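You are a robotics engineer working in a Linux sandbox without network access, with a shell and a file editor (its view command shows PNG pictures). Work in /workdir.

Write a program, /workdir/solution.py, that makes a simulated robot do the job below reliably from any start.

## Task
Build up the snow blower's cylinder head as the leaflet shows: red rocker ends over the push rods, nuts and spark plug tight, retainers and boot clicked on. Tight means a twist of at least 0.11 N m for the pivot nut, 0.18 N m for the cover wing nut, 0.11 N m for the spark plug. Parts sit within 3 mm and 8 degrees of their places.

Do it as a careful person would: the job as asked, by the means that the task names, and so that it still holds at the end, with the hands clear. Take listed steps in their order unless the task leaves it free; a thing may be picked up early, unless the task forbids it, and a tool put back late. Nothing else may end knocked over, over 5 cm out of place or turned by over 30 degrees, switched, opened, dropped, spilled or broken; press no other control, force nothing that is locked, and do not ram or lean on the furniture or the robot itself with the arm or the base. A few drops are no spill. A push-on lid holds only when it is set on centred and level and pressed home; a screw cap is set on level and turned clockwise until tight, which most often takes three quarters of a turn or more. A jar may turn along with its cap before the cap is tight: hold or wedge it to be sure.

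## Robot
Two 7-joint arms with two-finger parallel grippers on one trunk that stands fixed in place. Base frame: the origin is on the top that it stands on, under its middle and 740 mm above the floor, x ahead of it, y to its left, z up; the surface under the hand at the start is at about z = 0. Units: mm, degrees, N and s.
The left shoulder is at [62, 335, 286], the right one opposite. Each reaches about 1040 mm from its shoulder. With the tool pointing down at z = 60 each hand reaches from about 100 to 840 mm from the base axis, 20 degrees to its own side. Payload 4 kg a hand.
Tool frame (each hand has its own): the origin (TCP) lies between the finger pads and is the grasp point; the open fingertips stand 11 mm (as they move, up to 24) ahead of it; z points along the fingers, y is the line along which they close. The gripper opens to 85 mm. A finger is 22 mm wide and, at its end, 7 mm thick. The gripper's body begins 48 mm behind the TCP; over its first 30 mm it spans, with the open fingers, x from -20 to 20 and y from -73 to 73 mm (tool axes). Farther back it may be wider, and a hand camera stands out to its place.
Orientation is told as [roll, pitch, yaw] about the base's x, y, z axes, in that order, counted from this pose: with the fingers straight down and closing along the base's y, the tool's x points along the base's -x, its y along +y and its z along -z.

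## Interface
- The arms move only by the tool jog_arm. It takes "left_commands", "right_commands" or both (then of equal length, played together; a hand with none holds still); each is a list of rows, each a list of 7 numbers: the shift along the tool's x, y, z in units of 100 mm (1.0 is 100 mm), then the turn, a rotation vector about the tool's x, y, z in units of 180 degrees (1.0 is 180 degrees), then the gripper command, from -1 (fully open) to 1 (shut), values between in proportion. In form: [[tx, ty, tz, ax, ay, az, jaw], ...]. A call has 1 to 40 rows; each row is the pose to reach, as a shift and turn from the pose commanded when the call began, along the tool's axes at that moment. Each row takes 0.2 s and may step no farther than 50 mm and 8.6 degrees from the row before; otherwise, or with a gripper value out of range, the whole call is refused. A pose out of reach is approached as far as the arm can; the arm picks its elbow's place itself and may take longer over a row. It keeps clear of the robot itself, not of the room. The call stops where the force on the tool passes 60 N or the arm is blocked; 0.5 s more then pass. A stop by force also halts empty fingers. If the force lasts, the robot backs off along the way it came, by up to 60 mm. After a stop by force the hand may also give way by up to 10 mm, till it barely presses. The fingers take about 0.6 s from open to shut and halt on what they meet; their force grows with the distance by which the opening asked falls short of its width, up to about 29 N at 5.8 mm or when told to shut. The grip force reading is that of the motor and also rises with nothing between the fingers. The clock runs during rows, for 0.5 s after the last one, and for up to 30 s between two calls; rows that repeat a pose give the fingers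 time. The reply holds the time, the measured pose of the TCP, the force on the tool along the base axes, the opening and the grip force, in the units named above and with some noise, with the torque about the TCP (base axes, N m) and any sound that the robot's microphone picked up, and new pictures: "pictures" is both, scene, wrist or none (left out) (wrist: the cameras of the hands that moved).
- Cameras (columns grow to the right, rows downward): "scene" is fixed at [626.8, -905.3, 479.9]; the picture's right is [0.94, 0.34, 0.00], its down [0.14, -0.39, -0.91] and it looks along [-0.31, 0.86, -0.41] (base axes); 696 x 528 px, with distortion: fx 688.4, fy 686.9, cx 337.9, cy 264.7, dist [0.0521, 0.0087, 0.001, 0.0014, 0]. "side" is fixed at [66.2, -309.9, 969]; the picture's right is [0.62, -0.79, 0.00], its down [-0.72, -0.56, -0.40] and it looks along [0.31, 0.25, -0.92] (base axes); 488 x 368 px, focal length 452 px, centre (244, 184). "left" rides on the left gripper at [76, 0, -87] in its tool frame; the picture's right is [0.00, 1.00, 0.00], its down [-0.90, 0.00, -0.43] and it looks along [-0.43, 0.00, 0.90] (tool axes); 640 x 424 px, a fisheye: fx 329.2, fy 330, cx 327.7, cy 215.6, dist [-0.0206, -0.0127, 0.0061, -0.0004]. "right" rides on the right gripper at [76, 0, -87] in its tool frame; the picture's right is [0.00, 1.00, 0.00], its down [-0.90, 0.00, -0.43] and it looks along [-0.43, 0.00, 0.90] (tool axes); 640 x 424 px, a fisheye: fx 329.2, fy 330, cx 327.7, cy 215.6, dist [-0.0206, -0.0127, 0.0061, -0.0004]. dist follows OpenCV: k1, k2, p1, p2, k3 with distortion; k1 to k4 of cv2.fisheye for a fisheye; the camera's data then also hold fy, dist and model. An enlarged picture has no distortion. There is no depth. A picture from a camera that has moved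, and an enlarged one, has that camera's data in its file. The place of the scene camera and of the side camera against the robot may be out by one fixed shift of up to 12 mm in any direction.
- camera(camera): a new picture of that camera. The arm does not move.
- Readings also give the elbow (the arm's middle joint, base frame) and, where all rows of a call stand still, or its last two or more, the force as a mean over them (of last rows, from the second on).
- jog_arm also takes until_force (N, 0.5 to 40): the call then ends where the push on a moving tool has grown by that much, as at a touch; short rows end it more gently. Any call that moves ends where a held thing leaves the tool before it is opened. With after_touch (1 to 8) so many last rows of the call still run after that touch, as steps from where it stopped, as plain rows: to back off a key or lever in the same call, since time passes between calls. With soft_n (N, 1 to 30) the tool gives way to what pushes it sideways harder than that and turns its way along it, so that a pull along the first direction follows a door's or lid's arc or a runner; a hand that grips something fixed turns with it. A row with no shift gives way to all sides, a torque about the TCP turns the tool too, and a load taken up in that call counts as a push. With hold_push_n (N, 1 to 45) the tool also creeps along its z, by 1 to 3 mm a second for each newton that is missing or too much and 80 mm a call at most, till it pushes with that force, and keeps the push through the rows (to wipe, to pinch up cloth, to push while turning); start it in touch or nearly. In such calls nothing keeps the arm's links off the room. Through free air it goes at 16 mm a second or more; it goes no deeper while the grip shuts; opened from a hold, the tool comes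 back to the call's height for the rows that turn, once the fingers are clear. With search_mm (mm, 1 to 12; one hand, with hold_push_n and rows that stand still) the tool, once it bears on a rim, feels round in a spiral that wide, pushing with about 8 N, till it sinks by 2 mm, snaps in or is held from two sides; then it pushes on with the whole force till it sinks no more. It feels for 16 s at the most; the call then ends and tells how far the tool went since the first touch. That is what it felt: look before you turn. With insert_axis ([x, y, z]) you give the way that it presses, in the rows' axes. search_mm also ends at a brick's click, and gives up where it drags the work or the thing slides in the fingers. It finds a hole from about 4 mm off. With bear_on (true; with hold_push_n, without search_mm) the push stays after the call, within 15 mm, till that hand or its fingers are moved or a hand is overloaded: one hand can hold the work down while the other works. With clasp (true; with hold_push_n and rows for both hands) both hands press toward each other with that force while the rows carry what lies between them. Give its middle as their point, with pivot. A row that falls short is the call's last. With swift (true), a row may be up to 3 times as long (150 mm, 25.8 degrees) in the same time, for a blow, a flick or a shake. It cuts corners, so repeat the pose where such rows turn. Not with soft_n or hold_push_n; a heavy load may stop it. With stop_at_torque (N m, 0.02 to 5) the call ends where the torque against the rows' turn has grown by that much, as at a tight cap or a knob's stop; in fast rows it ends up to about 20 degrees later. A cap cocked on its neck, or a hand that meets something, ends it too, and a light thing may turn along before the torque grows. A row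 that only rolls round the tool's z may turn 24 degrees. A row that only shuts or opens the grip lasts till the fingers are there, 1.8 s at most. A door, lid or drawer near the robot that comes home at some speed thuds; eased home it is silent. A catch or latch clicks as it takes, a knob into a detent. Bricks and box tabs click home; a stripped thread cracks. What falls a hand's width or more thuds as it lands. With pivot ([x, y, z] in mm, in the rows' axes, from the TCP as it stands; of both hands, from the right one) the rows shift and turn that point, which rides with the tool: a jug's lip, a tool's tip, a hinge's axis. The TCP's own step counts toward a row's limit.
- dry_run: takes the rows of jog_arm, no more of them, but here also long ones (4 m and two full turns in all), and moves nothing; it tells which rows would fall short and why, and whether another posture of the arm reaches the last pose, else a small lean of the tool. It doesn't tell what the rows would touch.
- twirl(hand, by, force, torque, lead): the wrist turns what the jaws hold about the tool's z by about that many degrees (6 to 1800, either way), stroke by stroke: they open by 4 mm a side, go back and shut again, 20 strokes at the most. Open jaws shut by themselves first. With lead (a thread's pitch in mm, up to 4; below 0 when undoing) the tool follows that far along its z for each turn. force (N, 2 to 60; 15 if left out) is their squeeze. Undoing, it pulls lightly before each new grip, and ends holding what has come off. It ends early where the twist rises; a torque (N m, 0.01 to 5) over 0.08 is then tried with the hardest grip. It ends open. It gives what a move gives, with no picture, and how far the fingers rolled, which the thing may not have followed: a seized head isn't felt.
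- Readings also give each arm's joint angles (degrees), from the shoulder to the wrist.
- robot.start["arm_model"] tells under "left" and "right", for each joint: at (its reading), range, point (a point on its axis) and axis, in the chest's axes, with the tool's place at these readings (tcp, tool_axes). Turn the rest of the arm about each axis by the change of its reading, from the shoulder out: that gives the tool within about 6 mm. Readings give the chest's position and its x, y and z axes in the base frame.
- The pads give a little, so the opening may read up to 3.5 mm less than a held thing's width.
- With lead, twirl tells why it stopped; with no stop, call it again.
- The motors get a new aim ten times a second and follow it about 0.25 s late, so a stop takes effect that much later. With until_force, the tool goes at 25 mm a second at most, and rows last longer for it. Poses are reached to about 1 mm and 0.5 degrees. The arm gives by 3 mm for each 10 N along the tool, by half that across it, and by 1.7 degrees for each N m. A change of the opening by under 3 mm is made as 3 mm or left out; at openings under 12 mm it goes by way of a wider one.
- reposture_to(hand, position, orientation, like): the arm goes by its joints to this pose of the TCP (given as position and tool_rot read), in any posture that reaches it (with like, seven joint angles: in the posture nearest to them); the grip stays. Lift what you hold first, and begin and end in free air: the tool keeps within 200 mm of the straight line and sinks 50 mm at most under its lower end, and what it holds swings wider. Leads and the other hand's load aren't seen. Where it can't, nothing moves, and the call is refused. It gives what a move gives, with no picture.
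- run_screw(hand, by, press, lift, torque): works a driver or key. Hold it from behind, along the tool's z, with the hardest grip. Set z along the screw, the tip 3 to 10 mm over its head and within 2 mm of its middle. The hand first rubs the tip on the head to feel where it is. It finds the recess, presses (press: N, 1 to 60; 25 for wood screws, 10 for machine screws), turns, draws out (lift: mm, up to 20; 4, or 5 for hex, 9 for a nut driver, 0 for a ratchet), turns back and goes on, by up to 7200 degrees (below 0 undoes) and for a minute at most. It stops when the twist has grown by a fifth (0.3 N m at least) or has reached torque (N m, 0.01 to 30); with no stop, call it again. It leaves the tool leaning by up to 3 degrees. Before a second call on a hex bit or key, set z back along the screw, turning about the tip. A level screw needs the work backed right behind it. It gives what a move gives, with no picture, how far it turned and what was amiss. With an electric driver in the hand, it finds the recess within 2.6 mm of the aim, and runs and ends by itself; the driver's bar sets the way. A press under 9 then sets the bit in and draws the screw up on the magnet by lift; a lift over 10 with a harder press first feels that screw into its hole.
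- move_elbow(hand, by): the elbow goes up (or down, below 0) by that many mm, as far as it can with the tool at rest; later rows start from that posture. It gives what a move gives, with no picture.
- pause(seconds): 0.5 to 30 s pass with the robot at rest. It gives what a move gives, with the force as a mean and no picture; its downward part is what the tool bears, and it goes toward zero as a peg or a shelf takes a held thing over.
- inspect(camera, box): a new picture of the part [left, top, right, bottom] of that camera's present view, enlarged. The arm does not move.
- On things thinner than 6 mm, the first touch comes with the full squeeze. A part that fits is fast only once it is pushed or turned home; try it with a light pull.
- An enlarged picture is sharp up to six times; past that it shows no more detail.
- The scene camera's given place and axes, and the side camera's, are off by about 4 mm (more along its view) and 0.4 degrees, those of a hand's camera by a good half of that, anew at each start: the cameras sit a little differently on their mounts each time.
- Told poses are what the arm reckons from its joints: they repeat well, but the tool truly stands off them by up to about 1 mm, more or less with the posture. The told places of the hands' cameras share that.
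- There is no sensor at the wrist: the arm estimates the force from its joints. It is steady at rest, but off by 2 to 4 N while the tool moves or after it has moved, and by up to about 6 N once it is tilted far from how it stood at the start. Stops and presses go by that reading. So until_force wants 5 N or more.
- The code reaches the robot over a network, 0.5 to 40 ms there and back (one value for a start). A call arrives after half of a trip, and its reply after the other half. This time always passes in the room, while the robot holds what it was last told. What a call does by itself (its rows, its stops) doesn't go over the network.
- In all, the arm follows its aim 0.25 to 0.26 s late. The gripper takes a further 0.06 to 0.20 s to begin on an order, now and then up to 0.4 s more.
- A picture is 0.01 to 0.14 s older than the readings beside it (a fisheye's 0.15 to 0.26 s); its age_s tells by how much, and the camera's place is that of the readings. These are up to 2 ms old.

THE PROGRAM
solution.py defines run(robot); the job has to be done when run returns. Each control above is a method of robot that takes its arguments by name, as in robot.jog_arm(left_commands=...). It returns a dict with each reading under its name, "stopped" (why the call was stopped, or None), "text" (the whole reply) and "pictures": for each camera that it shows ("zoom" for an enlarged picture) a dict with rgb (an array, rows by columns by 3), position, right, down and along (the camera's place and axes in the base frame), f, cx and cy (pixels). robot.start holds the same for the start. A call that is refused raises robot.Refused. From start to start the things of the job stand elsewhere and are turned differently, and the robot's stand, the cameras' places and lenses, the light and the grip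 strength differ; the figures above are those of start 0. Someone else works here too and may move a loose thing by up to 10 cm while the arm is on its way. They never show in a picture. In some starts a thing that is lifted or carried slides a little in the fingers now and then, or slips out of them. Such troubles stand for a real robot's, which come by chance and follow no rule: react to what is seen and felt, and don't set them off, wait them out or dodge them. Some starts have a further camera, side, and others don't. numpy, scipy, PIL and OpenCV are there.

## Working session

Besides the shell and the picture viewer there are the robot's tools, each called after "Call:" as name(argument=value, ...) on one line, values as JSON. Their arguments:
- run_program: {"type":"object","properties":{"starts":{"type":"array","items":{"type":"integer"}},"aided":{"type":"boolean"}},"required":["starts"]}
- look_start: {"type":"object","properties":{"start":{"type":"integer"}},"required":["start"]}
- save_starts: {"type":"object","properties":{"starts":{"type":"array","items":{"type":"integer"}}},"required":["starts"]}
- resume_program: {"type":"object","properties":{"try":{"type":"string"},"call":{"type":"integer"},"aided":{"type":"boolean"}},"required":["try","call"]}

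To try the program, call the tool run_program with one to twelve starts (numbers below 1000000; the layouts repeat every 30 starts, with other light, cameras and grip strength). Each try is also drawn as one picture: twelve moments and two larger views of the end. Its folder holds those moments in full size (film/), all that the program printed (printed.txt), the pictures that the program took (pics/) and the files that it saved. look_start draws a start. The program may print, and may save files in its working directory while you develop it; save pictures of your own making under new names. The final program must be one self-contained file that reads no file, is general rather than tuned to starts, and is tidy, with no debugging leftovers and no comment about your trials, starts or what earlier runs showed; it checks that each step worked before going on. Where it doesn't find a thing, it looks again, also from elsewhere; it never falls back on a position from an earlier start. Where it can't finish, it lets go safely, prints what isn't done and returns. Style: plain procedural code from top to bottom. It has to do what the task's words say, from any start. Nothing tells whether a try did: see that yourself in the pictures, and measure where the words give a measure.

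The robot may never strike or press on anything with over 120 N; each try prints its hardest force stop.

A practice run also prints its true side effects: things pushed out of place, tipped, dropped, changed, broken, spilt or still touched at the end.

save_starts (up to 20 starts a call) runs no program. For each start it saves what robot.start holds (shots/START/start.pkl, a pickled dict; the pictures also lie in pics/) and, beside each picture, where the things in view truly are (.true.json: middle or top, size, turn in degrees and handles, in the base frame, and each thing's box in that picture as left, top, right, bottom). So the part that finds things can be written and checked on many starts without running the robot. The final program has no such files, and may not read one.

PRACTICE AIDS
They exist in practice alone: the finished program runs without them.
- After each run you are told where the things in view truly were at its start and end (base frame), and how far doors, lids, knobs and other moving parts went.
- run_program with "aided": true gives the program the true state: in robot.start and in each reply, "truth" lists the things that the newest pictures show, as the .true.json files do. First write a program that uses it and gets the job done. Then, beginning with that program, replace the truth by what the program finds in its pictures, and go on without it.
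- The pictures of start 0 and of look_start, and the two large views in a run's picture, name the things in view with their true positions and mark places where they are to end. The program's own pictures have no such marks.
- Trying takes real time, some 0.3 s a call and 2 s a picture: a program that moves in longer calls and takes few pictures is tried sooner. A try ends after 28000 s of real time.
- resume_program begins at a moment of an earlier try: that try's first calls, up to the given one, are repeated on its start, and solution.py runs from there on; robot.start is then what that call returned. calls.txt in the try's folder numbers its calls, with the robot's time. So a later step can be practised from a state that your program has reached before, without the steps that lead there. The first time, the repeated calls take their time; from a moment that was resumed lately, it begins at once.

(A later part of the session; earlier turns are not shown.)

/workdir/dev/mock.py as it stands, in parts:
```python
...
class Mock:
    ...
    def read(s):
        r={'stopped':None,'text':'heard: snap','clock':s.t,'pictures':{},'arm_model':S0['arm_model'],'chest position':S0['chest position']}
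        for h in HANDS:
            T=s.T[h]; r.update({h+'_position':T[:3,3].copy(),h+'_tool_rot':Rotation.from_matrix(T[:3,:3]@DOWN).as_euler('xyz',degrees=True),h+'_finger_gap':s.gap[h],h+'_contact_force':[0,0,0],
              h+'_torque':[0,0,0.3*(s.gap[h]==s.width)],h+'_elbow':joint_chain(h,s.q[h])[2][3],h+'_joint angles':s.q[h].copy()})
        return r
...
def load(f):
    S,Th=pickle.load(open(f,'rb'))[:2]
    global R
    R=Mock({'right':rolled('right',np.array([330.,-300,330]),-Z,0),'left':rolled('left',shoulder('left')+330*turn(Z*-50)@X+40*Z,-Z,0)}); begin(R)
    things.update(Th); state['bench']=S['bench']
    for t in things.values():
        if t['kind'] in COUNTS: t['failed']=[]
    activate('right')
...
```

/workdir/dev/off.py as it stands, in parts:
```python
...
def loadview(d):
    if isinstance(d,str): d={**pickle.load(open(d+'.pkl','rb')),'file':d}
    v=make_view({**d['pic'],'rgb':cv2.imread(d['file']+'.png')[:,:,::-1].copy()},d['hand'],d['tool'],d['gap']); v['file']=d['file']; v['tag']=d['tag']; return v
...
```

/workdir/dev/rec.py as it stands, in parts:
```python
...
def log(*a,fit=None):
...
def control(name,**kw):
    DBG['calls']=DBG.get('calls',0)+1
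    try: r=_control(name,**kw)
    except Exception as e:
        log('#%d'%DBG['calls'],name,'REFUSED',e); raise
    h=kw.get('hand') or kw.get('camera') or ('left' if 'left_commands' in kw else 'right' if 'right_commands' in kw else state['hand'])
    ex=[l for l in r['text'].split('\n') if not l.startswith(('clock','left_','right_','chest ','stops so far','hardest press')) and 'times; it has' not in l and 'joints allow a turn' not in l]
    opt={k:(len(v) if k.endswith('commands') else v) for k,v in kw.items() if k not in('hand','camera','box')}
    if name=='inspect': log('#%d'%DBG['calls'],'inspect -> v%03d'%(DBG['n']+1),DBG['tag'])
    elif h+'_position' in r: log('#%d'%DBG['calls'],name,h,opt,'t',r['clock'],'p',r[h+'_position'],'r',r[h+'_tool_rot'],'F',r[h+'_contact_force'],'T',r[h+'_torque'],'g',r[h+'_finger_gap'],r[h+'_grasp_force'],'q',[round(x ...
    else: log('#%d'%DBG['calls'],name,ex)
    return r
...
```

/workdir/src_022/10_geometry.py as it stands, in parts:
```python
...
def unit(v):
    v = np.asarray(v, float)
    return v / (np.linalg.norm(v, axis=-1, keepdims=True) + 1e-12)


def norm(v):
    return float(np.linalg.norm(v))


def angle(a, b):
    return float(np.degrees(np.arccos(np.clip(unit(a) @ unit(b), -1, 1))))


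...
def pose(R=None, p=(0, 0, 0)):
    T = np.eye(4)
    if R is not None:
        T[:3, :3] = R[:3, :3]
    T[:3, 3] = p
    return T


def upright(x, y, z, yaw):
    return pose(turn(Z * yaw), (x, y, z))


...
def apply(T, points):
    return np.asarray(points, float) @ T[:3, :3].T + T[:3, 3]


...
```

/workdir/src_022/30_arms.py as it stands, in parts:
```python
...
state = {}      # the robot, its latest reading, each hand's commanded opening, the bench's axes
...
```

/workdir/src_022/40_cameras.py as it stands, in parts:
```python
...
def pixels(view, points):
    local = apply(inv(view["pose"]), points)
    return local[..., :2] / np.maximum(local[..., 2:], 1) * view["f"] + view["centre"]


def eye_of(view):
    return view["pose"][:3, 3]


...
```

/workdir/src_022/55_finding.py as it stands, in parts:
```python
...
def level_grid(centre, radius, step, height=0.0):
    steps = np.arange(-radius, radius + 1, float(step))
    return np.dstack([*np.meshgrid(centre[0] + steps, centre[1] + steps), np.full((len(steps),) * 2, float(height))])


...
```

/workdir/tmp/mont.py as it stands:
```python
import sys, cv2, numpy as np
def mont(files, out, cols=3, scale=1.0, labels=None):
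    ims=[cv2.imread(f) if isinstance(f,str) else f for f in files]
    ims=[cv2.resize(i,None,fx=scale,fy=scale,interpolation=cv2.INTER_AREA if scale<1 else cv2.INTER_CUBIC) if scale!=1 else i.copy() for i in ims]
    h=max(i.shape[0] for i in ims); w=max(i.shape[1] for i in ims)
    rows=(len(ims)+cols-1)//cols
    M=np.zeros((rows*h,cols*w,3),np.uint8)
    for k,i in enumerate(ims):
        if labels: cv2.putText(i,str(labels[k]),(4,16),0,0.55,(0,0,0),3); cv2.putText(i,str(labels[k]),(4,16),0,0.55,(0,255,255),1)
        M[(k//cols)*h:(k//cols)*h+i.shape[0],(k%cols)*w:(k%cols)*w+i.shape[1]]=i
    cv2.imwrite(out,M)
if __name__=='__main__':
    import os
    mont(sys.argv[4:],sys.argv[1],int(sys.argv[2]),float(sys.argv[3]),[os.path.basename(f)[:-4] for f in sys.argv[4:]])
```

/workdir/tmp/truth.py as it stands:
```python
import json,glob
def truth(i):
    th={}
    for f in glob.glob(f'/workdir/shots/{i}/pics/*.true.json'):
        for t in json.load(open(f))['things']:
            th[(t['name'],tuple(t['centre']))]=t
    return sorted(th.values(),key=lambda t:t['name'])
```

```bash
cd /workdir; awk '/STEP 2/{f=1} f' runs/022_start33/log.txt | grep -E "inspect|on seat" | head -12 | tr '\n' ' ' | cut -c1-600; python3 - <<'E'
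import sys; sys.path.insert(0,'tmp')
from mont import *
import glob,re
def views(k):
    L=open('runs/022_start%d/log.txt'%k).read().split('=====STEP 2')[1].split('\n'); out=[];last=None
    for l in L:
        m=re.search(r'-> (v\d+)',l)
        if m:last=m.group(1)
        if l.startswith(('on seat','examine')): out.append('runs/022_start%d/%s.png'%(k,last))
    return out[:3]
f=views(38)+views(33)+views(55)
mont([cv2.resize(cv2.imread(x),(400,400)) for x in f],'tmp/m.png',3,1,[x[14:] for x in f])
E
```

```text
#82 inspect -> v032 2 retainer #84 inspect -> v033 2 retainer #86 inspect -> v034 2 retainer #92 inspect -> v035 2 retainer #94 inspect -> v036 2 retainer #95 inspect -> v037 2 retainer #100 inspect -> v038 2 retainer #101 inspect -> v039 2 retainer on seat retainer 1 0.67 [-2.   -0.64  3.86] 0.3 50 #108 inspect -> v040 2 retainer #109 inspect -> v041 2 retainer on seat retainer 1 0.67 [0.01 0.51 2.21] 0.1 51 
```

View /workdir/tmp/m.png

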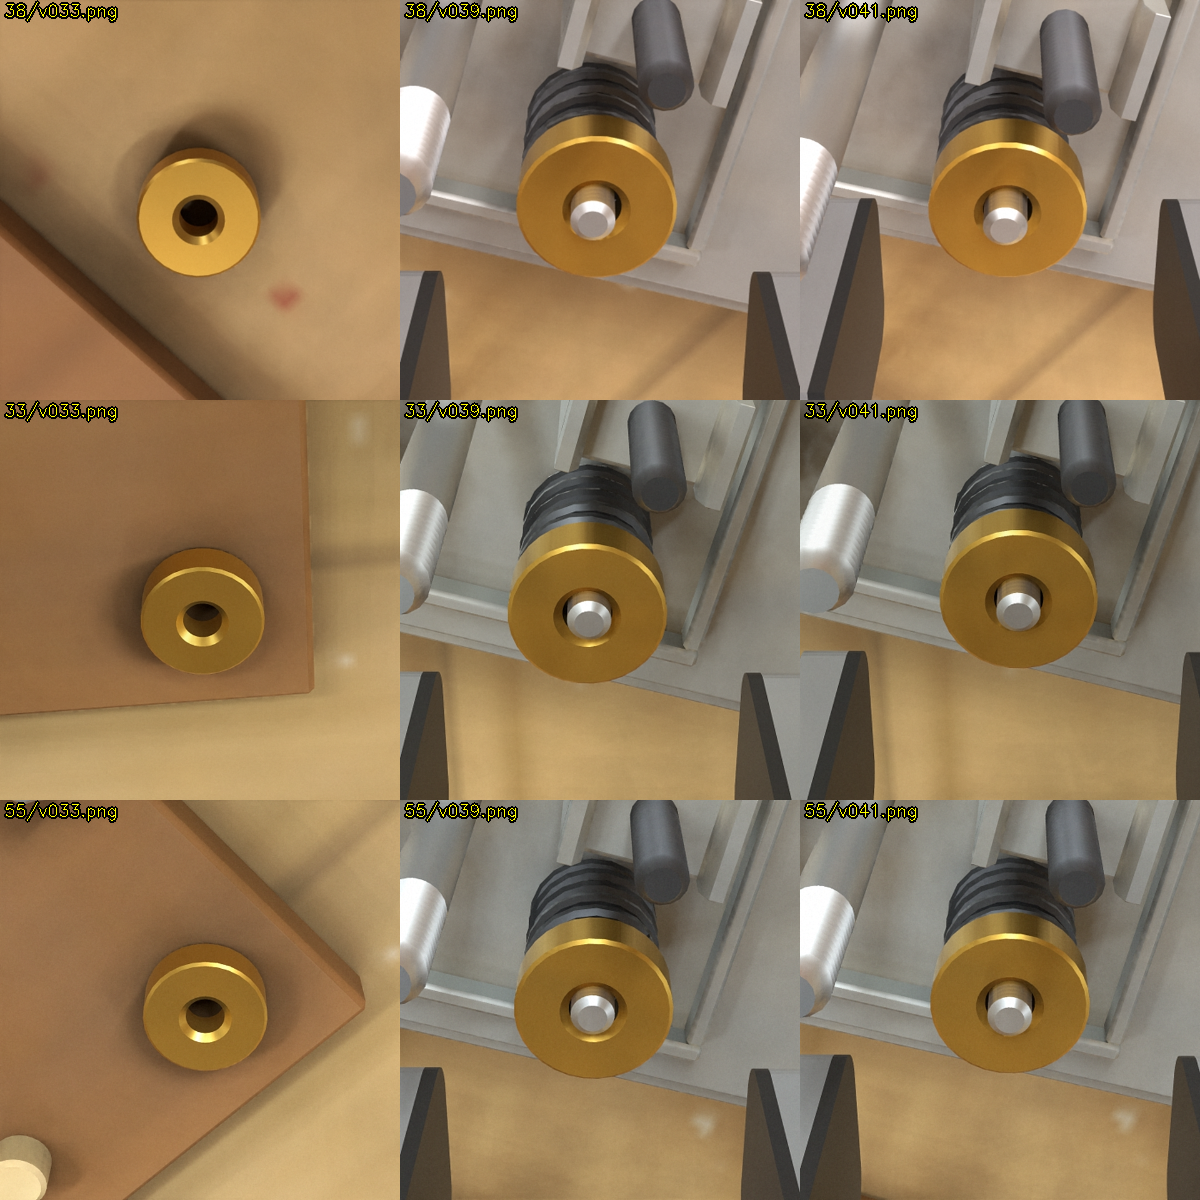

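```bash
cd /workdir; cat dev/t_ret.py | head -30; cat dev/off.py; python3 - <<'E'
import json,glob
for k in (8,13,26,2,29):
    T=json.load(open(glob.glob('shots/%d/pics/*scene.true.json'%k)[0]))
    T=T if isinstance(T,list) else T.get('things',T)
    for t in T:
        if 'retainer' in str(t.get('name')): print(k,t)
E
```

```text
from off import *
from truth import truth
cal=pickle.load(open('cal.pkl','rb')); C={}
for i in(0,1): C.update(pickle.load(open('close%d.pkl'%i,'rb')))
ims=[]
for (r,n),(s,T,fs) in sorted(C.items()):
    if n.startswith('retainer') and r[-2:] in('t8','t0','t4','t5','t6'):
        for h in HANDS: state['mount'][h]=cal[r,h][0]
        tilt=[d for d in metas(r) if d['tag']=='calib'][0]['things'][n]['tilt']
        for f in fs:
            v=loadview(f); u=pixels(v,T[:3,3]); c=int(15*v['f']/norm(T[:3,3]-eye_of(v)))
            im=cv2.resize(cv2.getRectSubPix(v['rgb'][:,:,::-1].copy(),(2*c,2*c),tuple(u)),(250,250),interpolation=cv2.INTER_AREA); cv2.putText(im,'%s tilt %d'%(r[-2:],tilt),(2,14),0,.5,(0,255,0),1); ims.append(im)
cv2.imwrite('/workdir/tmp/m.png',np.vstack([np.hstack(ims[i:i+5]) for i in range(0,len(ims)//5*5,5)]))
"""offline: the solution's code with recorded views"""
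import sys,glob,pickle,os,time; sys.path.insert(0,'/workdir/tmp')
from mont import mont
for _f in sorted(glob.glob('/workdir/src/*.py')): exec(compile(open(_f).read(),_f,'exec'))
np.set_printoptions(precision=2,suppress=True,linewidth=200)
RUNS=sorted(glob.glob('/workdir/runs/008_*'),key=lambda r:int(r.split('start')[1]))
def metas(run):
    out=[]
    for f in sorted(glob.glob(run+'/v*.pkl')):
        d=pickle.load(open(f,'rb')); d['file']=f[:-4]; out.append(d)
    return out
def reset(): state['mount']={h:np.zeros(6) for h in HANDS}
reset()
def loadview(d):
    if isinstance(d,str): d={**pickle.load(open(d+'.pkl','rb')),'file':d}
    v=make_view({**d['pic'],'rgb':cv2.imread(d['file']+'.png')[:,:,::-1].copy()},d['hand'],d['tool'],d['gap']); v['file']=d['file']; v['tag']=d['tag']; return v
def overlay(items,v,k=1,covers=(),crop=None):
    im=cv2.resize(v['rgb'][:,:,::-1],None,fx=k,fy=k,interpolation=cv2.INTER_CUBIC)
    for j,(sh,T) in enumerate(items):
        if isinstance(sh,str): sh=SHAPES[sh]
        for p in pixels(v,apply(T,sh['points'][outline(sh,T,v,covers)])): cv2.circle(im,tuple(np.round(((p+.5)*k-.5)*8).astype(int).tolist()),7,(0,255,0),-1,cv2.LINE_AA,3)
    if crop: m=im.shape[0]//2; c=int(m*crop); im=im[m-c:m+c,im.shape[1]//2-c:im.shape[1]//2+c]
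    return im

KIND={'valve spring':'spring','spring retainer':'retainer','push rod':'rod','rocker arm':'rocker','pivot nut':'nut','valve cover':'cover','cover wing nut':'wing nut','spark plug':'plug','plug boot':'boot'}
def col(v,P):
    uv=pixels(v,P).round().astype(int); ok=((uv>0)&(uv<np.array(v['rgb'].shape[1::-1])-1)).all(1); return v['smooth'][uv[ok,1],uv[ok,0]]
def setup(r):
    cal=pickle.load(open('/workdir/dev/cal.pkl','rb')); M=metas(r); th=[d for d in M if d['tag']=='calib'][0]['things']
    things.clear(); things.update({k:dict(t) for k,t in th.items() if 'tilt' not in t}); state['gain']={}
    things['head']['pose']=cal[r,'right'][1]
    g=np.array([(x,y,0) for x in np.linspace(-1,1,30) for y in np.linspace(-1,1,30)])
    for h in HANDS:
        state['mount'][h]=cal[r,h][0]
        c=np.concatenate([col(loadview(d),apply(cal[r,h][1],g*[80,55,0]+[0,0,52])) for d in M if d['hand']==h and d['tag']=='calib']); c=c[c.max(1)<240]
        state['gain'][h]=155/np.median(c,0)
    return M,{k:t for k,t in th.items() if 'tilt' in t}
def log(*a,fit=None): print(*a)
def bare():
    things.clear(); things['trunk']=dict(kind='trunk',pose=np.eye(4)); reset()
    for h in HANDS: things[h+' base']=dict(kind='arm base',pose=pose(None,shoulder(h)*[1,1,0]))
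8 {'name': 'spring retainer', 'centre': [1.0, 83.0, 11.0], 'size': [22.0, 22.0, 8.0], 'yaw': 68.0, 'tilt': 55, 'foot_top_z': [-2.0, 24.0]}
8 {'name': 'spring retainer', 'centre': [38.0, 165.0, 4.0], 'size': [22.0, 22.0, 8.0], 'yaw': -58.0, 'tilt': 180, 'foot_top_z': [0.0, 8.0], 'box': [212, 270, 225, 276]}
13 {'name': 'spring retainer', 'centre': [-7.0, 68.0, 4.0], 'size': [22.0, 22.0, 8.0], 'yaw': -177.0, 'tilt': 180, 'foot_top_z': [0.0, 8.0], 'box': [151, 370, 165, 383]}
13 {'name': 'spring retainer', 'centre': [178.0, -21.0, 11.0], 'size': [22.0, 22.0, 8.0], 'yaw': 60.0, 'tilt': 51, 'foot_top_z': [-3.0, 25.0], 'box': [267, 312, 279, 326]}
26 {'name': 'spring retainer', 'centre': [80.0, -20.0, 4.0], 'size': [22.0, 22.0, 8.0], 'yaw': 30.0, 'tilt': 180, 'foot_top_z': [0.0, 8.0], 'box': [151, 274, 166, 284]}
26 {'name': 'spring retainer', 'centre': [236.0, -104.0, 11.0], 'size': [22.0, 22.0, 8.0], 'yaw': -7.0, 'tilt': 55, 'foot_top_z': [-3.0, 25.0]}
2 {'name': 'spring retainer', 'centre': [234.0, -2.0, 16.0], 'size': [22.0, 22.0, 8.0], 'yaw': -128.0, 'tilt': 0, 'foot_top_z': [12.0, 20.0], 'box': [227, 273, 241, 282]}
2 {'name': 'spring retainer', 'centre': [205.0, -129.0, 4.0], 'size': [22.0, 22.0, 8.0], 'yaw': 26.0, 'tilt': 0, 'foot_top_z': [0.0, 8.0], 'box': [190, 313, 205, 325]}
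29 {'name': 'spring retainer', 'centre': [169.0, 90.0, 16.0], 'size': [22.0, 22.0, 8.0], 'yaw': -43.0, 'tilt': 0, 'foot_top_z': [12.0, 20.0], 'box': [225, 255, 238, 263]}
29 {'name': 'spring retainer', 'centre': [329.0, -20.0, 4.0], 'size': [22.0, 22.0, 8.0], 'yaw': 47.0, 'tilt': 0, 'foot_top_z': [0.0, 8.0]}
```

```bash
cd /workdir/dev; cat > t_ret2.py <<'E'
from off import *
import json
ims={0:[],180:[]}
for r in sorted(glob.glob('/workdir/runs/02[12]_start*')):
    k=int(r.split('start')[1])%30
    TT=[t for t in (lambda T:T if isinstance(T,list) else T['things'])(json.load(open(glob.glob('/workdir/shots/%d/pics/*scene.true.json'%k)[0]))) if 'retainer' in t['name']]
    for f in sorted(glob.glob(r+'/v*.pkl'))[:70]:
        d=pickle.load(open(f,'rb'))
        if d.get('fit',[0])[0]!='retainer' or any(d['held'].values()): continue
        T=d['fit'][1]; t=min(TT,key=lambda t:norm(np.array(t['centre'])-T[:3,3])) if TT else None
        if not t or norm(np.array(t['centre'])-T[:3,3])>4 or t['tilt'] not in(0,180): continue
        state['mount']=d['mount']; v=loadview(f[:-4]); T=pose(None,T[:3,3])
        s=unit(eye_of(v)-T[:3,3]); T=T@upright(0,0,0,np.degrees(np.arctan2(s[1],s[0])))
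        g=apply(T,level_grid((0,0),13,0.1,3.9)); im=cv2.remap(v['rgb'][:,:,::-1].copy(),pixels(v,g).astype(np.float32),None,cv2.INTER_CUBIC)
        cv2.putText(im,'%s t%d %d %d'%(r[-2:],t['tilt'],angle(s,Z),norm(eye_of(v)-T[:3,3])),(2,14),0,.5,(0,255,0),1); ims[t['tilt']].append(im)
print({k:len(v) for k,v in ims.items()})
mont(ims[180][:10]+ims[0][::4][:10],'/workdir/tmp/m.png',5)
E
python3 t_ret2.py
```

```text
{0: 78, 180: 6}
```

View /workdir/tmp/m.png

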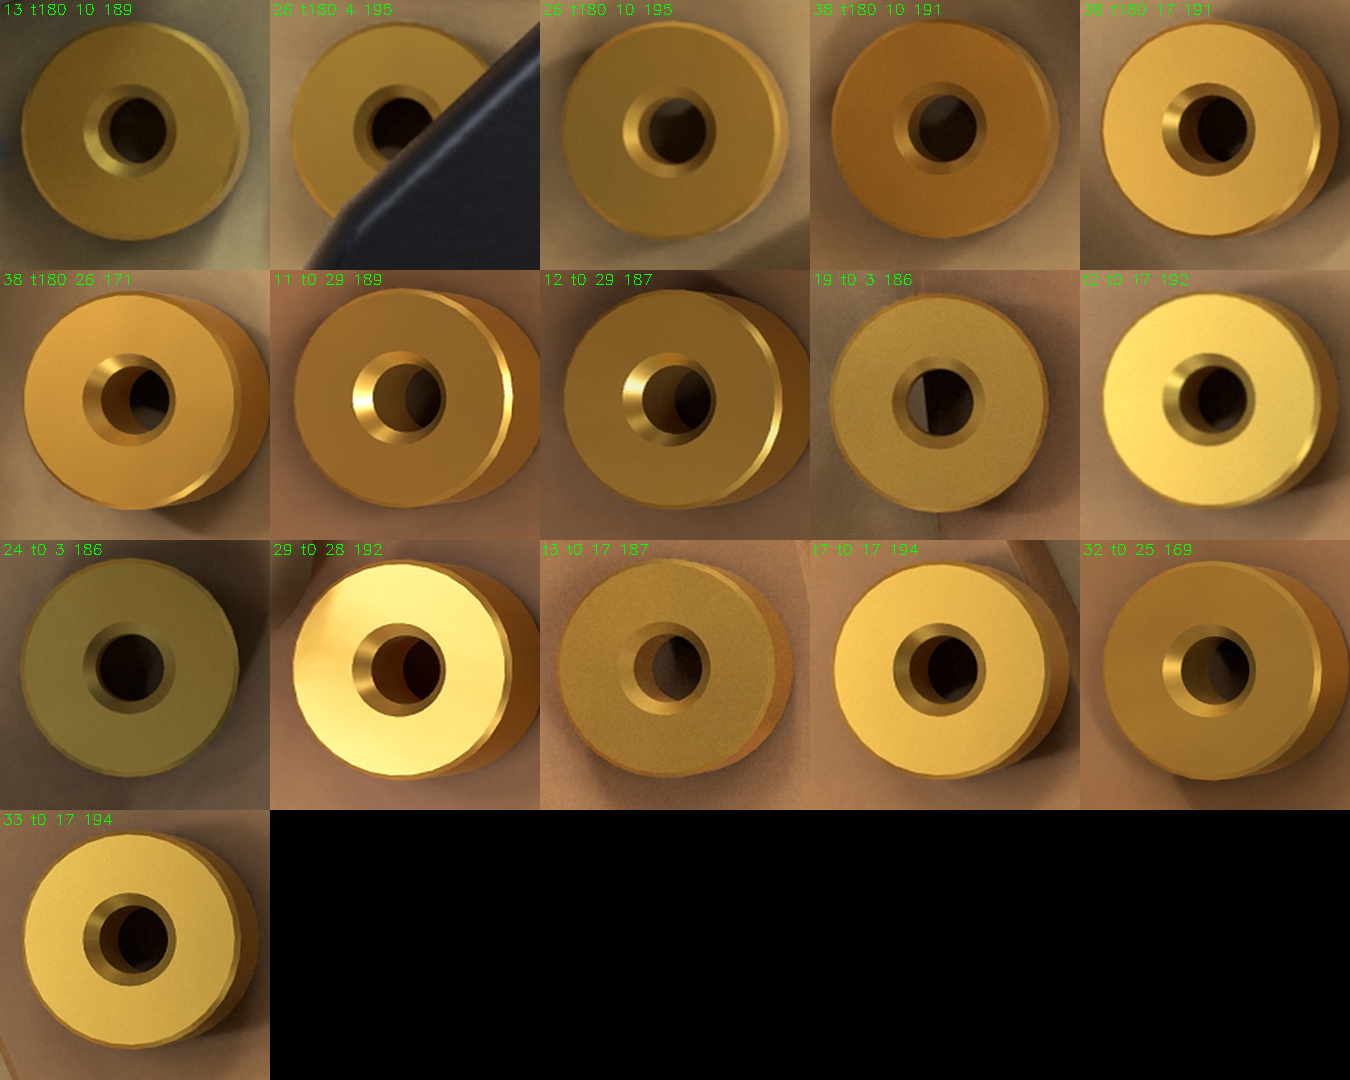

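```bash
cd /workdir; for k in 37 49 59 39 44 54 32; do echo "== $k"; awk '/STEP 12/{f=1} /STEP 13/{f=0} f' runs/022_start$k/log.txt | grep -E "^(landed|searched|on seat|stroke|range|TROUBLE|doubt|head|in hand|line up|forget)" | sed -E "s/on seat wing nut 1/SEAT/; s/^head ([0-9.]*) .*/h\1/; s/^stroke/s/; s/  */ /g; s/^in hand ([0-9.]*).*/ih\1/" | head -44 | tr '\n' ';' | cut -c1-1150; echo; done
```

```text
== 37
h0.7;ih0.76;h0.66;line up 15.3 0.4;landed -0.06;h0.65;SEAT 0.81 [-0.46 0.27 6.47] 0.1 60;range 148 -148;s 86 234 234 16.0 0.0;s 32 180 180 16.0 0.15;s 32 180 181 16.0 -0.02;s 32 180 179 16.0 0.15;h0.7;SEAT 0.74 [-0.07 -0.21 4.48] 0.1 5;range 148 -148;s 31 179 178 16.0 -0.03;s 33 181 181 16.0 0.02;s 32 180 179 15.6 0.13;s 33 181 58 15.6 0.23;h0.2;TROUBLE the cylinder head is not where it was seen;head again 0.25 [-0.88 -1.14 0. 0. 0. -1.2 ];h0.31;doubt 0.07;SEAT 0.1 [-0.39 -0.1 2.49] 0.7 131;forget wing nut 1 [ 374.47 -187.72 142.79];TROUBLE the wing nut is not on its seat;head again 0.25 [-0.65 0.13 0. 0. 0. 0.24];TROUBLE no wing nut was found;TROUBLE no wing nut was found;TROUBLE no wing nut was found;TROUBLE no wing nut was found;TROUBLE no wing nut was found;TROUBLE no wing nut was found;

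== 49
h0.66;ih0.73;h0.64;line up 14.8 2.4;landed 0.11;h0.65;SEAT 0.76 [-0.36 0.98 5.99] 0.1 149;range 148 -148;s 83 231 230 16.0 -0.02;s 32 180 180 15.5 -0.06;s 33 181 181 15.5 0.06;s 32 180 180 15.5 0.04;h0.47;doubt 0.16;SEAT 0.17 [-0.72 0.8 5.13] 0.8 107;forget wing nut 1 [ 343.95 -217.23 145.43];TROUBLE the wing nut is not on its seat;TROUBLE no wing nut was found;TROUBLE no wing nut was found;TROUBLE no wing nut was found;TROUBLE it found no way there; nothing moved;TROUBLE it found no way there; nothing moved;TROUBLE it found no way there; nothing moved;TROUBLE it found no way there; nothing moved;

== 59
h0.66;ih0.77;h0.67;line up 15.5 0.6;landed 0.59;h0.67;SEAT 0.78 [0.07 0.63 6.88] 0.3 165;range 148 -148;s 87 235 236 16.0 -0.01;s 32 180 180 16.0 0.06;s 32 180 179 16.0 0.14;s 32 180 181 15.6 0.05;h0.73;SEAT 0.73 [-0.13 -0.16 4.22] 0.2 125;range 148 -148;s 47 195 194 15.6 0.03;s 32 180 180 15.6 0.01;s 33 181 180 15.6 -0.02;s 32 180 180 15.6 0.02;h0.73;SEAT 0.73 [-0.17 -0.16 1.94] 0.2 126;range 148 -148;s 49 197 197 15.6 0.0;s 32 180 181 15.6 -0.04;s 31 179 178 15.6 0.08;s 32 180 167 16.0 -0.06;h0.42;doubt 0.23;SEAT 0.13 [-0.67 0.38 -1.15] 0.6 125;forget wing nut 1 [ 335.45 -154.72 139.15];TROUBLE the wing nut is not on its seat;TROUBLE no wing nut was found;TROUBLE no wing nut was found;TROUBLE no wing nut was found;TROUBLE no wing nut was found;TROUBLE no wing nut was found;TROUBLE no wing nut was found;TROUBLE no wing nut was found;

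== 39
h0.68;ih0.76;h0.69;line up 15.4 0.4;landed 0.15;h0.68;SEAT 0.77 [-0.22 1. 6.07] 0.1 -15;range 148 -148;s 86 234 42 15.8 0.02;h0.7;SEAT 0.81 [-0.02 -0.09 6.68] 0.1 -57;TROUBLE the wing nut does not go down its thread;h0.68;SEAT 0.78 [0.15 0.02 6.89] 0.1 -57;range 148 -148;s 44 192 192 15.8 0.1;s 32 180 180 15.8 0.07;s 32 180 180 15.8 -0.23;s 32 180 45 15.8 -0.06;h0.68;SEAT 0.81 [-0.09 -0.02 4.91] 0.0 68;range 148 -148;s -12 136 137 15.8 -0.08;s 32 180 180 15.8 0.24;s 31 179 180 15.8 -0.11;s 32 180 180 15.8 0.09;s 32 180 180 15.5 -0.09;h0.76;SEAT 0.47 [-0.21 0.07 2.01] 0.6 -73;range 148 -148;s 28 176 176 15.5 -0.05;s 32 180 181 15.5 0.06;s 31 179 179 15.5 0.04;s 32 180 171 15.8 -0.06;h0.73;SEAT 0.74 [-0.24 0.17 0.43] 0.1 -36;range 148 -148;s 64 212 20 15.5 0.01;h0.72;SEAT 0.76 [0.09 0.09 0.55] 0.1 -36;range 148 -148 64.2507948551751;s 64 7 7 15.8 0.03;s 57 7 7 15.5 0.07;s 50 7 7 15.5 0.03;

== 44
h0.7;ih0.73;h0.68;line up 15.2 0.1;landed 0.05;h0.67;SEAT 0.77 [-0.34 0.68 6.23] 0.1 0;range 148 -148;s 86 234 235 16.0 0.03;s 32 180 180 16.0 0.02;s 32 180 180 16.0 0.03;s 32 180 180 15.6 0.01;h0.41;SEAT 0.35 [-1.24 -0.89 2.1 ] 0.9 -73;range 148 -148;s 14 162 161 15.6 0.01;s 33 181 180 15.6 0.01;s 32 180 180 15.6 0.0;s 32 180 180 15.6 -0.05;s 32 180 181 15.6 0.0;h0.7;SEAT 0.69 [-0.23 -0.11 1.95] 0.2 139;TROUBLE the wing nut does not go down its thread;h0.71;SEAT 0.75 [-0.27 0.16 2.45] 0.2 139;range 148 -148;s 48 196 196 16.0 0.05;s 32 180 179 16.0 0.05;s 33 181 173 16.0 -0.06;s 40 188 3 15.6 -0.07;h0.69;SEAT 0.72 [0.04 0.05 0.66] 0.1 -33;range 148 -148;s 56 204 18 15.6 -0.15;h0.68;SEAT 0.73 [0.05 0.1 1. ] 0.1 -33;range 148 -148 55.945058063450034;s 56 7 7 15.6 0.06;s 49 7 7 15.6 0.09;s 42 7 6 15.6 0.03;s 35 7 6 16.0 0.21;s 28 7 6 16.0 0.36;

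== 54
h0.67;ih0.73;h0.66;line up 14.3 0.3;landed -0.07;h0.64;SEAT 0.81 [0.54 0.49 7.85] 0.2 105;range 148 -148;s 88 236 236 15.8 0.24;s 32 180 180 15.8 -0.12;s 32 180 181 15.8 0.0;s 32 180 179 15.8 0.08;h0.71;SEAT 0.75 [ 0.2 -0.19 4.26] 0.0 48;range 148 -148;s 31 179 179 15.8 -0.11;s 32 180 181 15.8 0.01;s 31 179 179 15.8 -0.06;s 32 180 180 15.8 0.03;s 32 180 179 15.5 0.07;h0.24;TROUBLE the cylinder head is not where it was seen;head again 0.25 [ 1.44 3.35 0. 0. 0. -0.03];h0.13;TROUBLE the cylinder head is not where it was seen;head again 0.28 [0.89 2.42 0. 0. 0. 1.92];h0.5;SEAT 0.78 [0.16 0.53 2.33] 0.1 -120;range 148 -148;s 47 195 196 15.8 -0.12;s 32 180 179 15.8 -0.16;s 32 180 173 15.8 0.0;s 39 187 3 15.5 -0.08;h0.73;SEAT 0.76 [0.06 0.09 1.1 ] 0.2 67;range 148 -148;s 54 202 17 15.5 -0.14;h0.74;SEAT 0.76 [0.14 0.07 0.91] 0.1 67;range 148 -148 54.36504336987625;s 54 7 7 15.8 -0.02;s 47 7 7 15.5 0.18;s 40 7 6 15.5 0.1;s 33 7 7 15.8 0.31;

== 32
h0.67;ih0.76;h0.65;line up 15.2 0.5;landed 0.05;h0.57;SEAT 0.81 [-0.59 -0.3 6.52] 0.2 -105;range 148 -148;s 94 242 242 16.0 -0.08;s 32 180 180 16.0 -0.11;s 33 181 181 16.0 0.07;s 32 180 180 16.0 -0.08;h0.71;SEAT 0.75 [-0.01 0.03 4.3 ] 0.2 -169;range 148 -148;s 30 178 179 16.0 0.1;s 32 180 180 16.0 0.06;s 32 180 180 16.0 0.02;s 32 180 180 16.0 -0.03;s 32 180 180 16.0 0.07;h0.71;SEAT 0.75 [-0.08 -0.12 1.62] 0.1 13;range 148 -148;s 32 180 180 16.0 -0.17;s 32 180 181 16.0 -0.11;s 32 180 167 16.0 -0.05;h0.71;SEAT 0.75 [-0.01 -0.33 0.43] 0.0 -130;range 148 -148;s 69 217 29 16.0 -0.08;h0.7;SEAT 0.77 [-0.06 0.01 0.54] 0.1 -135;range 148 -148 64.27460106818313;s 64 7 6 16.0 0.05;s 57 7 7 15.5 0.08;s 50 7 7 15.5 0.23;s 43 7 6 16.0 0.33;
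```

```bash
cd /workdir; awk '/STEP 12/{f=1} f' runs/022_start37/log.txt | awk '/landed/{g=1} g' | sed -E "s/'right_commands'/n/; s/jog_arm right//; s/'stop_at_torque'/st/; s/ t [0-9.]* / /" | head -52 | tail -42 | cut -c1-200
```

```text
#680  {n: 4, 'until_force': 9} p [371.7, -185.2, 157.5] r [-0.1, 0.0, -69.2] F [0.2, 0.4, 1.9] T [0.05, -0.07, -0.06] g 49.3 0.1 q [2, 19, -28, 117, 12, 46, 73] 
#681  {n: 2} p [371.8, -185.3, 157.7] r [-0.1, 0.0, -69.2] F [0.3, 0.4, 1.8] T [0.06, -0.07, -0.06] g 49.3 0.0 q [2, 19, -28, 117, 12, 46, 73] 
#682  {n: 22, st: 0.3} p [372.0, -184.7, 157.1] r [-0.2, -0.4, 56.8] F [1.9, 2.2, 1.7] T [0.11, -0.22, -0.04] g 16.0 37.9 q [44, 17, 24, 119, -10, 45, -137] 
#683  {n: 1} p [371.2, -185.3, 158.1] r [-0.2, -0.4, 56.7] F [0.0, 0.2, 0.6] T [0.13, -0.18, -0.04] g 47.6 0.1 q [44, 17, 24, 119, -10, 45, -137] 
stroke 86 234 234 16.0 0.0
#684  {n: 17} p [371.6, -184.8, 157.4] r [-0.1, -0.3, -123.0] F [0.1, 0.4, 1.9] T [-0.08, -0.1, -0.14] g 47.6 0.0 q [12, 18, -16, 117, 7, 46, 25] 
#685  {n: 17, st: 0.3} p [372.1, -184.6, 156.8] r [0.2, 0.0, 56.9] F [2.4, 1.9, -0.4] T [0.1, -0.16, 0.06] g 16.0 37.9 q [43, 17, 24, 119, -10, 46, -137] 
#686  {n: 1} p [371.7, -184.8, 157.2] r [0.2, 0.0, 56.9] F [0.4, 1.0, 0.0] T [-0.12, -0.15, -0.09] g 47.6 0.1 q [44, 17, 24, 119, -10, 46, -137] 
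stroke 32 180 180 16.0 0.15
#687  {n: 16} p [370.8, -185.8, 157.5] r [0.2, -0.3, -122.6] F [-0.6, -0.3, 0.7] T [0.22, -0.05, -0.1] g 47.6 0.0 q [12, 18, -16, 118, 7, 46, 25] 
#688  {n: 18, st: 0.3} p [372.4, -183.9, 156.7] r [-0.1, -0.1, 56.7] F [1.0, 3.6, 1.8] T [0.09, -0.34, -0.22] g 16.0 37.9 q [44, 17, 23, 119, -10, 46, -138] 
#689  {n: 1} p [372.5, -183.9, 156.8] r [-0.1, -0.1, 56.5] F [-0.3, 0.1, 1.0] T [-0.01, -0.13, -0.2] g 47.6 0.0 q [44, 17, 23, 119, -10, 46, -138] 
stroke 32 180 181 16.0 -0.02
#690  {n: 17} p [370.1, -186.7, 158.6] r [0.1, -0.5, -122.7] F [0.3, 0.5, 1.4] T [0.09, -0.15, -0.26] g 47.6 0.2 q [12, 18, -16, 118, 7, 46, 25] 
#691  {n: 17, st: 0.3} p [372.9, -183.1, 158.0] r [-0.1, -0.6, 57.3] F [4.6, 7.9, 1.6] T [0.22, -0.32, -0.08] g 16.0 38.0 q [43, 17, 23, 119, -10, 45, -137] 
#692  {n: 1} p [373.0, -183.0, 158.0] r [-0.1, -0.6, 57.0] F [-0.7, -0.2, 1.6] T [0.01, -0.31, -0.23] g 47.6 0.0 q [43, 17, 23, 119, -10, 45, -137] 
stroke 32 180 179 16.0 0.15
#693 inspect -> v162 12 wing nut
head 0.7 [ 0.31  0.19  0.    0.    0.   -0.11]
#694 inspect -> v163 12 wing nut
on seat wing nut 1 0.74 [-0.07 -0.21  4.48] 0.1 5
range 148 -148
#695  {n: 16} p [368.5, -189.3, 157.7] r [0.0, -0.8, -123.9] F [0.1, 0.5, 0.9] T [-0.02, -0.06, -0.09] g 47.6 0.1 q [12, 18, -16, 118, 7, 46, 24] 
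#696  {n: 17, st: 0.3} p [373.1, -186.6, 157.5] r [-0.1, 0.1, 57.5] F [8.1, 4.7, 0.8] T [-0.01, -0.26, -0.31] g 16.0 37.7 q [43, 17, 23, 119, -9, 46, -137] 
#697  {n: 1} p [373.2, -186.6, 157.5] r [-0.1, 0.1, 57.2] F [-0.3, 0.6, 2.0] T [-0.15, 0.05, -0.28] g 47.6 0.0 q [43, 17, 23, 119, -9, 46, -137] 
stroke 31 179 178 16.0 -0.03
#698  {n: 17} p [367.2, -187.2, 158.1] r [-0.1, -0.8, -122.0] F [0.1, 0.5, 1.3] T [0.02, -0.11, 0.05] g 47.6 0.2 q [12, 18, -17, 118, 7, 46, 25] 
#699  {n: 18, st: 0.3} p [370.2, -190.9, 158.2] r [0.0, 1.0, 56.9] F [4.4, -6.2, 1.9] T [-0.12, -0.32, -0.09] g 16.0 37.7 q [43, 17, 23, 119, -8, 47, -138] 
#700  {n: 1} p [370.2, -190.9, 158.1] r [0.0, 1.0, 57.0] F [-1.3, 1.4, 1.9] T [-0.03, -0.27, -0.11] g 47.6 0.0 q [43, 17, 23, 119, -8, 47, -138] 
stroke 33 181 181 16.0 0.02
#701  {n: 16} p [368.9, -181.5, 157.4] r [-0.1, 0.2, -123.2] F [0.5, -0.1, 1.3] T [-0.06, -0.1, -0.1] g 47.9 0.6 q [11, 18, -17, 118, 7, 45, 24] 
#702  {n: 17, st: 0.3} p [359.3, -183.1, 158.4] r [1.3, 0.9, 57.6] F [-18.4, -3.9, 8.8] T [-0.11, 0.03, 0.14] g 15.6 37.8 q [43, 17, 22, 119, -9, 47, -138] 
#703  {n: 1} p [359.3, -183.1, 158.4] r [1.3, 0.9, 57.6] F [-1.1, 0.5, 0.5] T [0.01, -0.42, 0.01] g 48.3 0.1 q [43, 17, 22, 119, -9, 47, -138] 
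stroke 32 180 179 15.6 0.13
#704  {n: 16} p [379.3, -181.3, 156.8] r [0.7, 1.3, -122.5] F [-2.2, 5.6, 1.0] T [0.2, 0.08, -0.2] g 49.3 2.7 q [10, 18, -18, 118, 8, 44, 24] 
#705  {n: 18, st: 0.3} p [381.7, -180.2, 155.4] r [-0.1, 1.2, -179.3] F [-0.6, 1.2, 1.3] T [-0.09, -0.13, 0.07] g 15.6 37.7 q [21, 18, -5, 117, 3, 44, -27] ['stopped in row 7 (right hand): the torque 
#706  {n: 1} p [381.6, -180.2, 155.4] r [0.0, 1.2, -179.3] F [-0.1, 0.6, 0.9] T [-0.03, -0.03, -0.16] g 48.3 0.0 q [21, 18, -5, 117, 3, 44, -27] 
stroke 33 181 58 15.6 0.23
#707 inspect -> v164 12 wing nut
head 0.2 [-0.68 -1.28  0.    0.    0.   -1.18]
TROUBLE the cylinder head is not where it was seen
#708  {n: 3} p [381.7, -180.2, 155.4] r [-0.1, 1.2, -179.3] F [-0.1, 0.8, 0.8] T [-0.04, -0.03, -0.16] g 48.3 0.1 q [21, 18, -5, 117, 3, 44, -27] 
```

```bash
cd /workdir; for k in 37 49 55 59; do echo "== $k"; awk '/STEP 8/{f=1} /STEP 10/{f=0} f' runs/022_start$k/log.txt | grep -E "^(landed|searched|on seat|stroke|range|TROUBLE|doubt|head|line up|forget|=====)" | sed -E "s/on seat nut ./SEAT/; s/^head ([0-9.]*) .*/h\1/; s/^stroke/s/; s/  */ /g; s/^in hand ([0-9.]*).*/ih\1/; s/TROUBLE the nut does not go down its thread/!!!/" | tr '\n' ';' | grep -o -E ".{0,420}!!!.{0,150}" | head -2; echo; done; grep -h -B3 "REFUSED" runs/022_start{44,49}/log.txt | cut -c1-420 | head -12
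```

```text
== 37
11 12 16.7 0.12;s 46 11 10 16.7 0.14;s 35 11 11 17.3 0.15;=====STEP 9 nut t 651.5 real 1462;h0.59;h0.56;line up 5.4 0.1;landed -0.49;h0.48;SEAT 0.58 [0.18 0.25 4. ] 0.5 91;range 64 -16;s 64 80 80 17.3 -0.01;s 64 80 80 16.7 -0.01;s 64 80 80 17.3 0.14;s 64 80 80 17.3 -0.02;s 64 80 80 16.3 -0.02;s 64 80 80 17.3 0.01;s 64 80 81 17.3 -0.01;s 64 80 80 16.3 -0.09;s 64 80 80 17.3 -0.19;h0.59;SEAT 0.63 [0.17 0.1 3.8 ] 0.2 90;!!!;h0.57;SEAT 0.61 [ 0.07 -0.03 3.67] 0.8 98;range 64 -16;s 64 80 79 17.3 -0.02;s 64 80 80 16.3 -0.02;s 64 80 81 17.3 0.09;s 64 80 80 17.3 -0.18;s 64 80

== 49
=====STEP 8 nut t 413.5 real 857;h0.65;h0.63;line up 5.4 1.1;landed -0.38;h0.56;SEAT 0.62 [ 0.33 -0.96 3.05] 1.1 74;range 60 -24;s 60 84 84 17.2 0.11;s 60 84 84 16.8 -0.07;s 60 84 84 16.8 -0.09;s 60 84 84 16.8 -0.03;s 60 84 84 17.2 0.02;s 60 84 84 16.4 0.02;s 60 84 84 16.4 0.09;s 60 84 84 17.2 -0.06;s 60 84 84 16.8 -0.12;h0.73;SEAT 0.64 [-0.03 0.04 3.57] 0.3 31;!!!;h0.63;SEAT 0.68 [-0.13 -0.1 3.47] 0.3 30;range 60 -24;s 60 84 84 17.2 -0.02;s 60 84 84 17.2 -0.01;s 60 84 84 16.8 -0.05;s 60 84 84 16.8 0.1;s 60 84 8
 11 11 17.2 0.02;s 38 11 11 16.8 0.13;s 27 11 10 17.2 0.07;=====STEP 9 nut t 643.7 real 1368;h0.68;h0.67;line up 5.5 0.9;landed 0.11;h0.67;SEAT 0.67 [ 0.1 -0.48 3.45] 0.6 -3;range 60 -24;s 60 84 84 16.8 0.06;s 60 84 84 16.8 0.05;s 60 84 84 16.8 0.02;s 60 84 84 16.8 0.02;s 60 84 84 16.4 0.09;s 60 84 85 16.4 -0.01;s 60 84 84 16.4 -0.11;s 60 84 84 16.4 0.03;s 60 84 84 16.4 0.08;h0.73;SEAT 0.62 [-0.15 0.09 4.18] 0.6 -45;!!!;h0.67;SEAT 0.69 [0.43 0.41 2.45] 0.2 -45;range 60 -24;s 60 84 84 16.8 0.11;s 60 84 84 17.2 -0.03;s 60 84 83 17.2 0.02;s 60 84 84 16.4 0.03;s 60 84 84

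== 55
2 0.09;s -80 11 10 16.8 0.12;s -91 11 11 17.2 0.16;=====STEP 9 nut t 645.8 real 1397;h0.71;h0.7;line up 5.4 0.9;landed 0.33;h0.68;SEAT 0.59 [0.24 1.13 4.08] 0.9 47;range -40 -124;s -40 84 85 17.2 -0.02;s -40 84 85 16.8 -0.09;s -40 84 84 16.8 0.03;s -40 84 84 16.8 -0.03;s -40 84 84 17.2 0.01;s -40 84 83 17.2 0.01;s -40 84 84 17.2 0.03;s -40 84 84 17.2 0.01;s -40 84 85 17.2 0.01;h0.75;SEAT 0.66 [-0.08 0.04 3.81] 0.4 9;!!!;h0.71;SEAT 0.64 [ 0.03 -0.13 3.84] 0.2 11;range -40 -120;s -40 80 81 16.8 0.04;s -40 80 79 16.8 0.01;s -40 80 79 17.2 0.01;s -40 80 80 16.4 0.01;s -4

== 59
=====STEP 8 nut t 449.2 real 945;h0.66;h0.64;line up 5.5 0.8;landed -0.23;h0.64;SEAT 0.67 [ 0.12 -0.58 3.43] 0.0 45;range 56 -28;s 56 84 84 16.8 0.02;s 56 84 84 17.2 0.01;s 56 84 84 16.3 0.0;s 56 84 84 16.8 0.01;s 56 84 84 17.2 0.01;s 56 84 84 16.8 0.01;s 56 84 84 16.8 0.07;s 56 84 84 17.2 0.08;s 56 84 85 17.2 0.05;h0.73;SEAT 0.63 [-0.27 0.14 3.78] 0.2 9;!!!;h0.65;SEAT 0.64 [-0.16 -0.11 3.5 ] 0.3 11;range 56 -28;s 56 84 84 17.2 0.06;s 56 84 84 16.8 0.05;s 56 84 84 16.8 -0.02;s 56 84 84 17.2 0.04;s 56 84 8
 11 17.2 0.08;s -10 11 11 16.8 0.06;s -21 11 11 17.2 0.15;=====STEP 9 nut t 704.5 real 1457;h0.67;h0.65;line up 5.5 0.3;landed 0.4;h0.63;SEAT 0.58 [ 0.3 -0.44 3.14] 0.8 104;range 56 -24;s 56 80 80 17.2 -0.03;s 56 80 80 16.8 -0.03;s 56 80 80 17.2 -0.01;s 56 80 80 17.2 0.05;s 56 80 80 16.8 0.05;s 56 80 80 17.2 0.0;s 56 80 80 17.2 -0.04;s 56 80 80 16.8 -0.07;s 56 80 80 17.2 0.08;h0.75;SEAT 0.67 [-0.27 0.1 3.48] 0.1 101;!!!;h0.66;SEAT 0.61 [-0.21 -0.02 3.71] 0.4 100;range 56 -24;s 56 80 80 17.2 0.06;s 56 80 80 16.8 -0.02;s 56 80 80 17.2 -0.02;s 56 80 80 17.2 0.03;s 56 80

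#644 jog_arm right {'right_commands': 6} t 1122.8 p [404.6, -358.5, 145.1] r [0.1, 9.1, -134.0] F [0.2, -1.8, -3.3] T [0.27, 0.06, 0.18] g 29.6 43.8 q [28, 20, 50, 125, -36, 43, 93] 
#645 jog_arm right {'right_commands': 12} t 1125.8 p [274.0, -99.0, 277.0] r [-0.8, -0.1, 154.5] F [0.2, -0.6, -3.2] T [0.16, 0.0, 0.06] g 29.6 43.3 q [115, 38, 112, 111, -36, 86, -21] 
straighten right [128.  12.  95. 112. -13.  69. -54.]
#646 reposture_to REFUSED it found no way there; nothing moved
--
#647 jog_arm right {'right_commands': 3} t 1126.9 p [274.4, -99.3, 276.9] r [-0.8, 0.0, 154.5] F [0.2, -0.6, -3.1] T [0.17, 0.01, 0.07] g 29.6 43.5 q [115, 38, 112, 111, -36, 86, -21] 
#648 jog_arm right {'right_commands': 8} t 1129.2 p [352.9, -354.2, 288.3] r [-0.6, 0.0, 153.4] F [-0.3, 1.6, -3.9] T [-0.07, 0.03, 0.08] g 29.6 43.8 q [89, 11, 108, 112, -12, 72, -3] 
straighten right [ 91.  11. 111. 113. -12.  71.  -2.]
#649 reposture_to REFUSED it found no way there; nothing moved
--
site [ 532.49 -684.21] 6.0 []
#1289 jog_arm right {'right_commands': 29} t 2553.8 p [176.4, 67.0, 335.3] r [-0.5, 2.3, -135.4] F [0.8, -3.2, 0.4] T [0.35, 0.11, -0.02] g 85.3 0.1 q [-59, -28, -101, 86, -28, 87, 2] 
```

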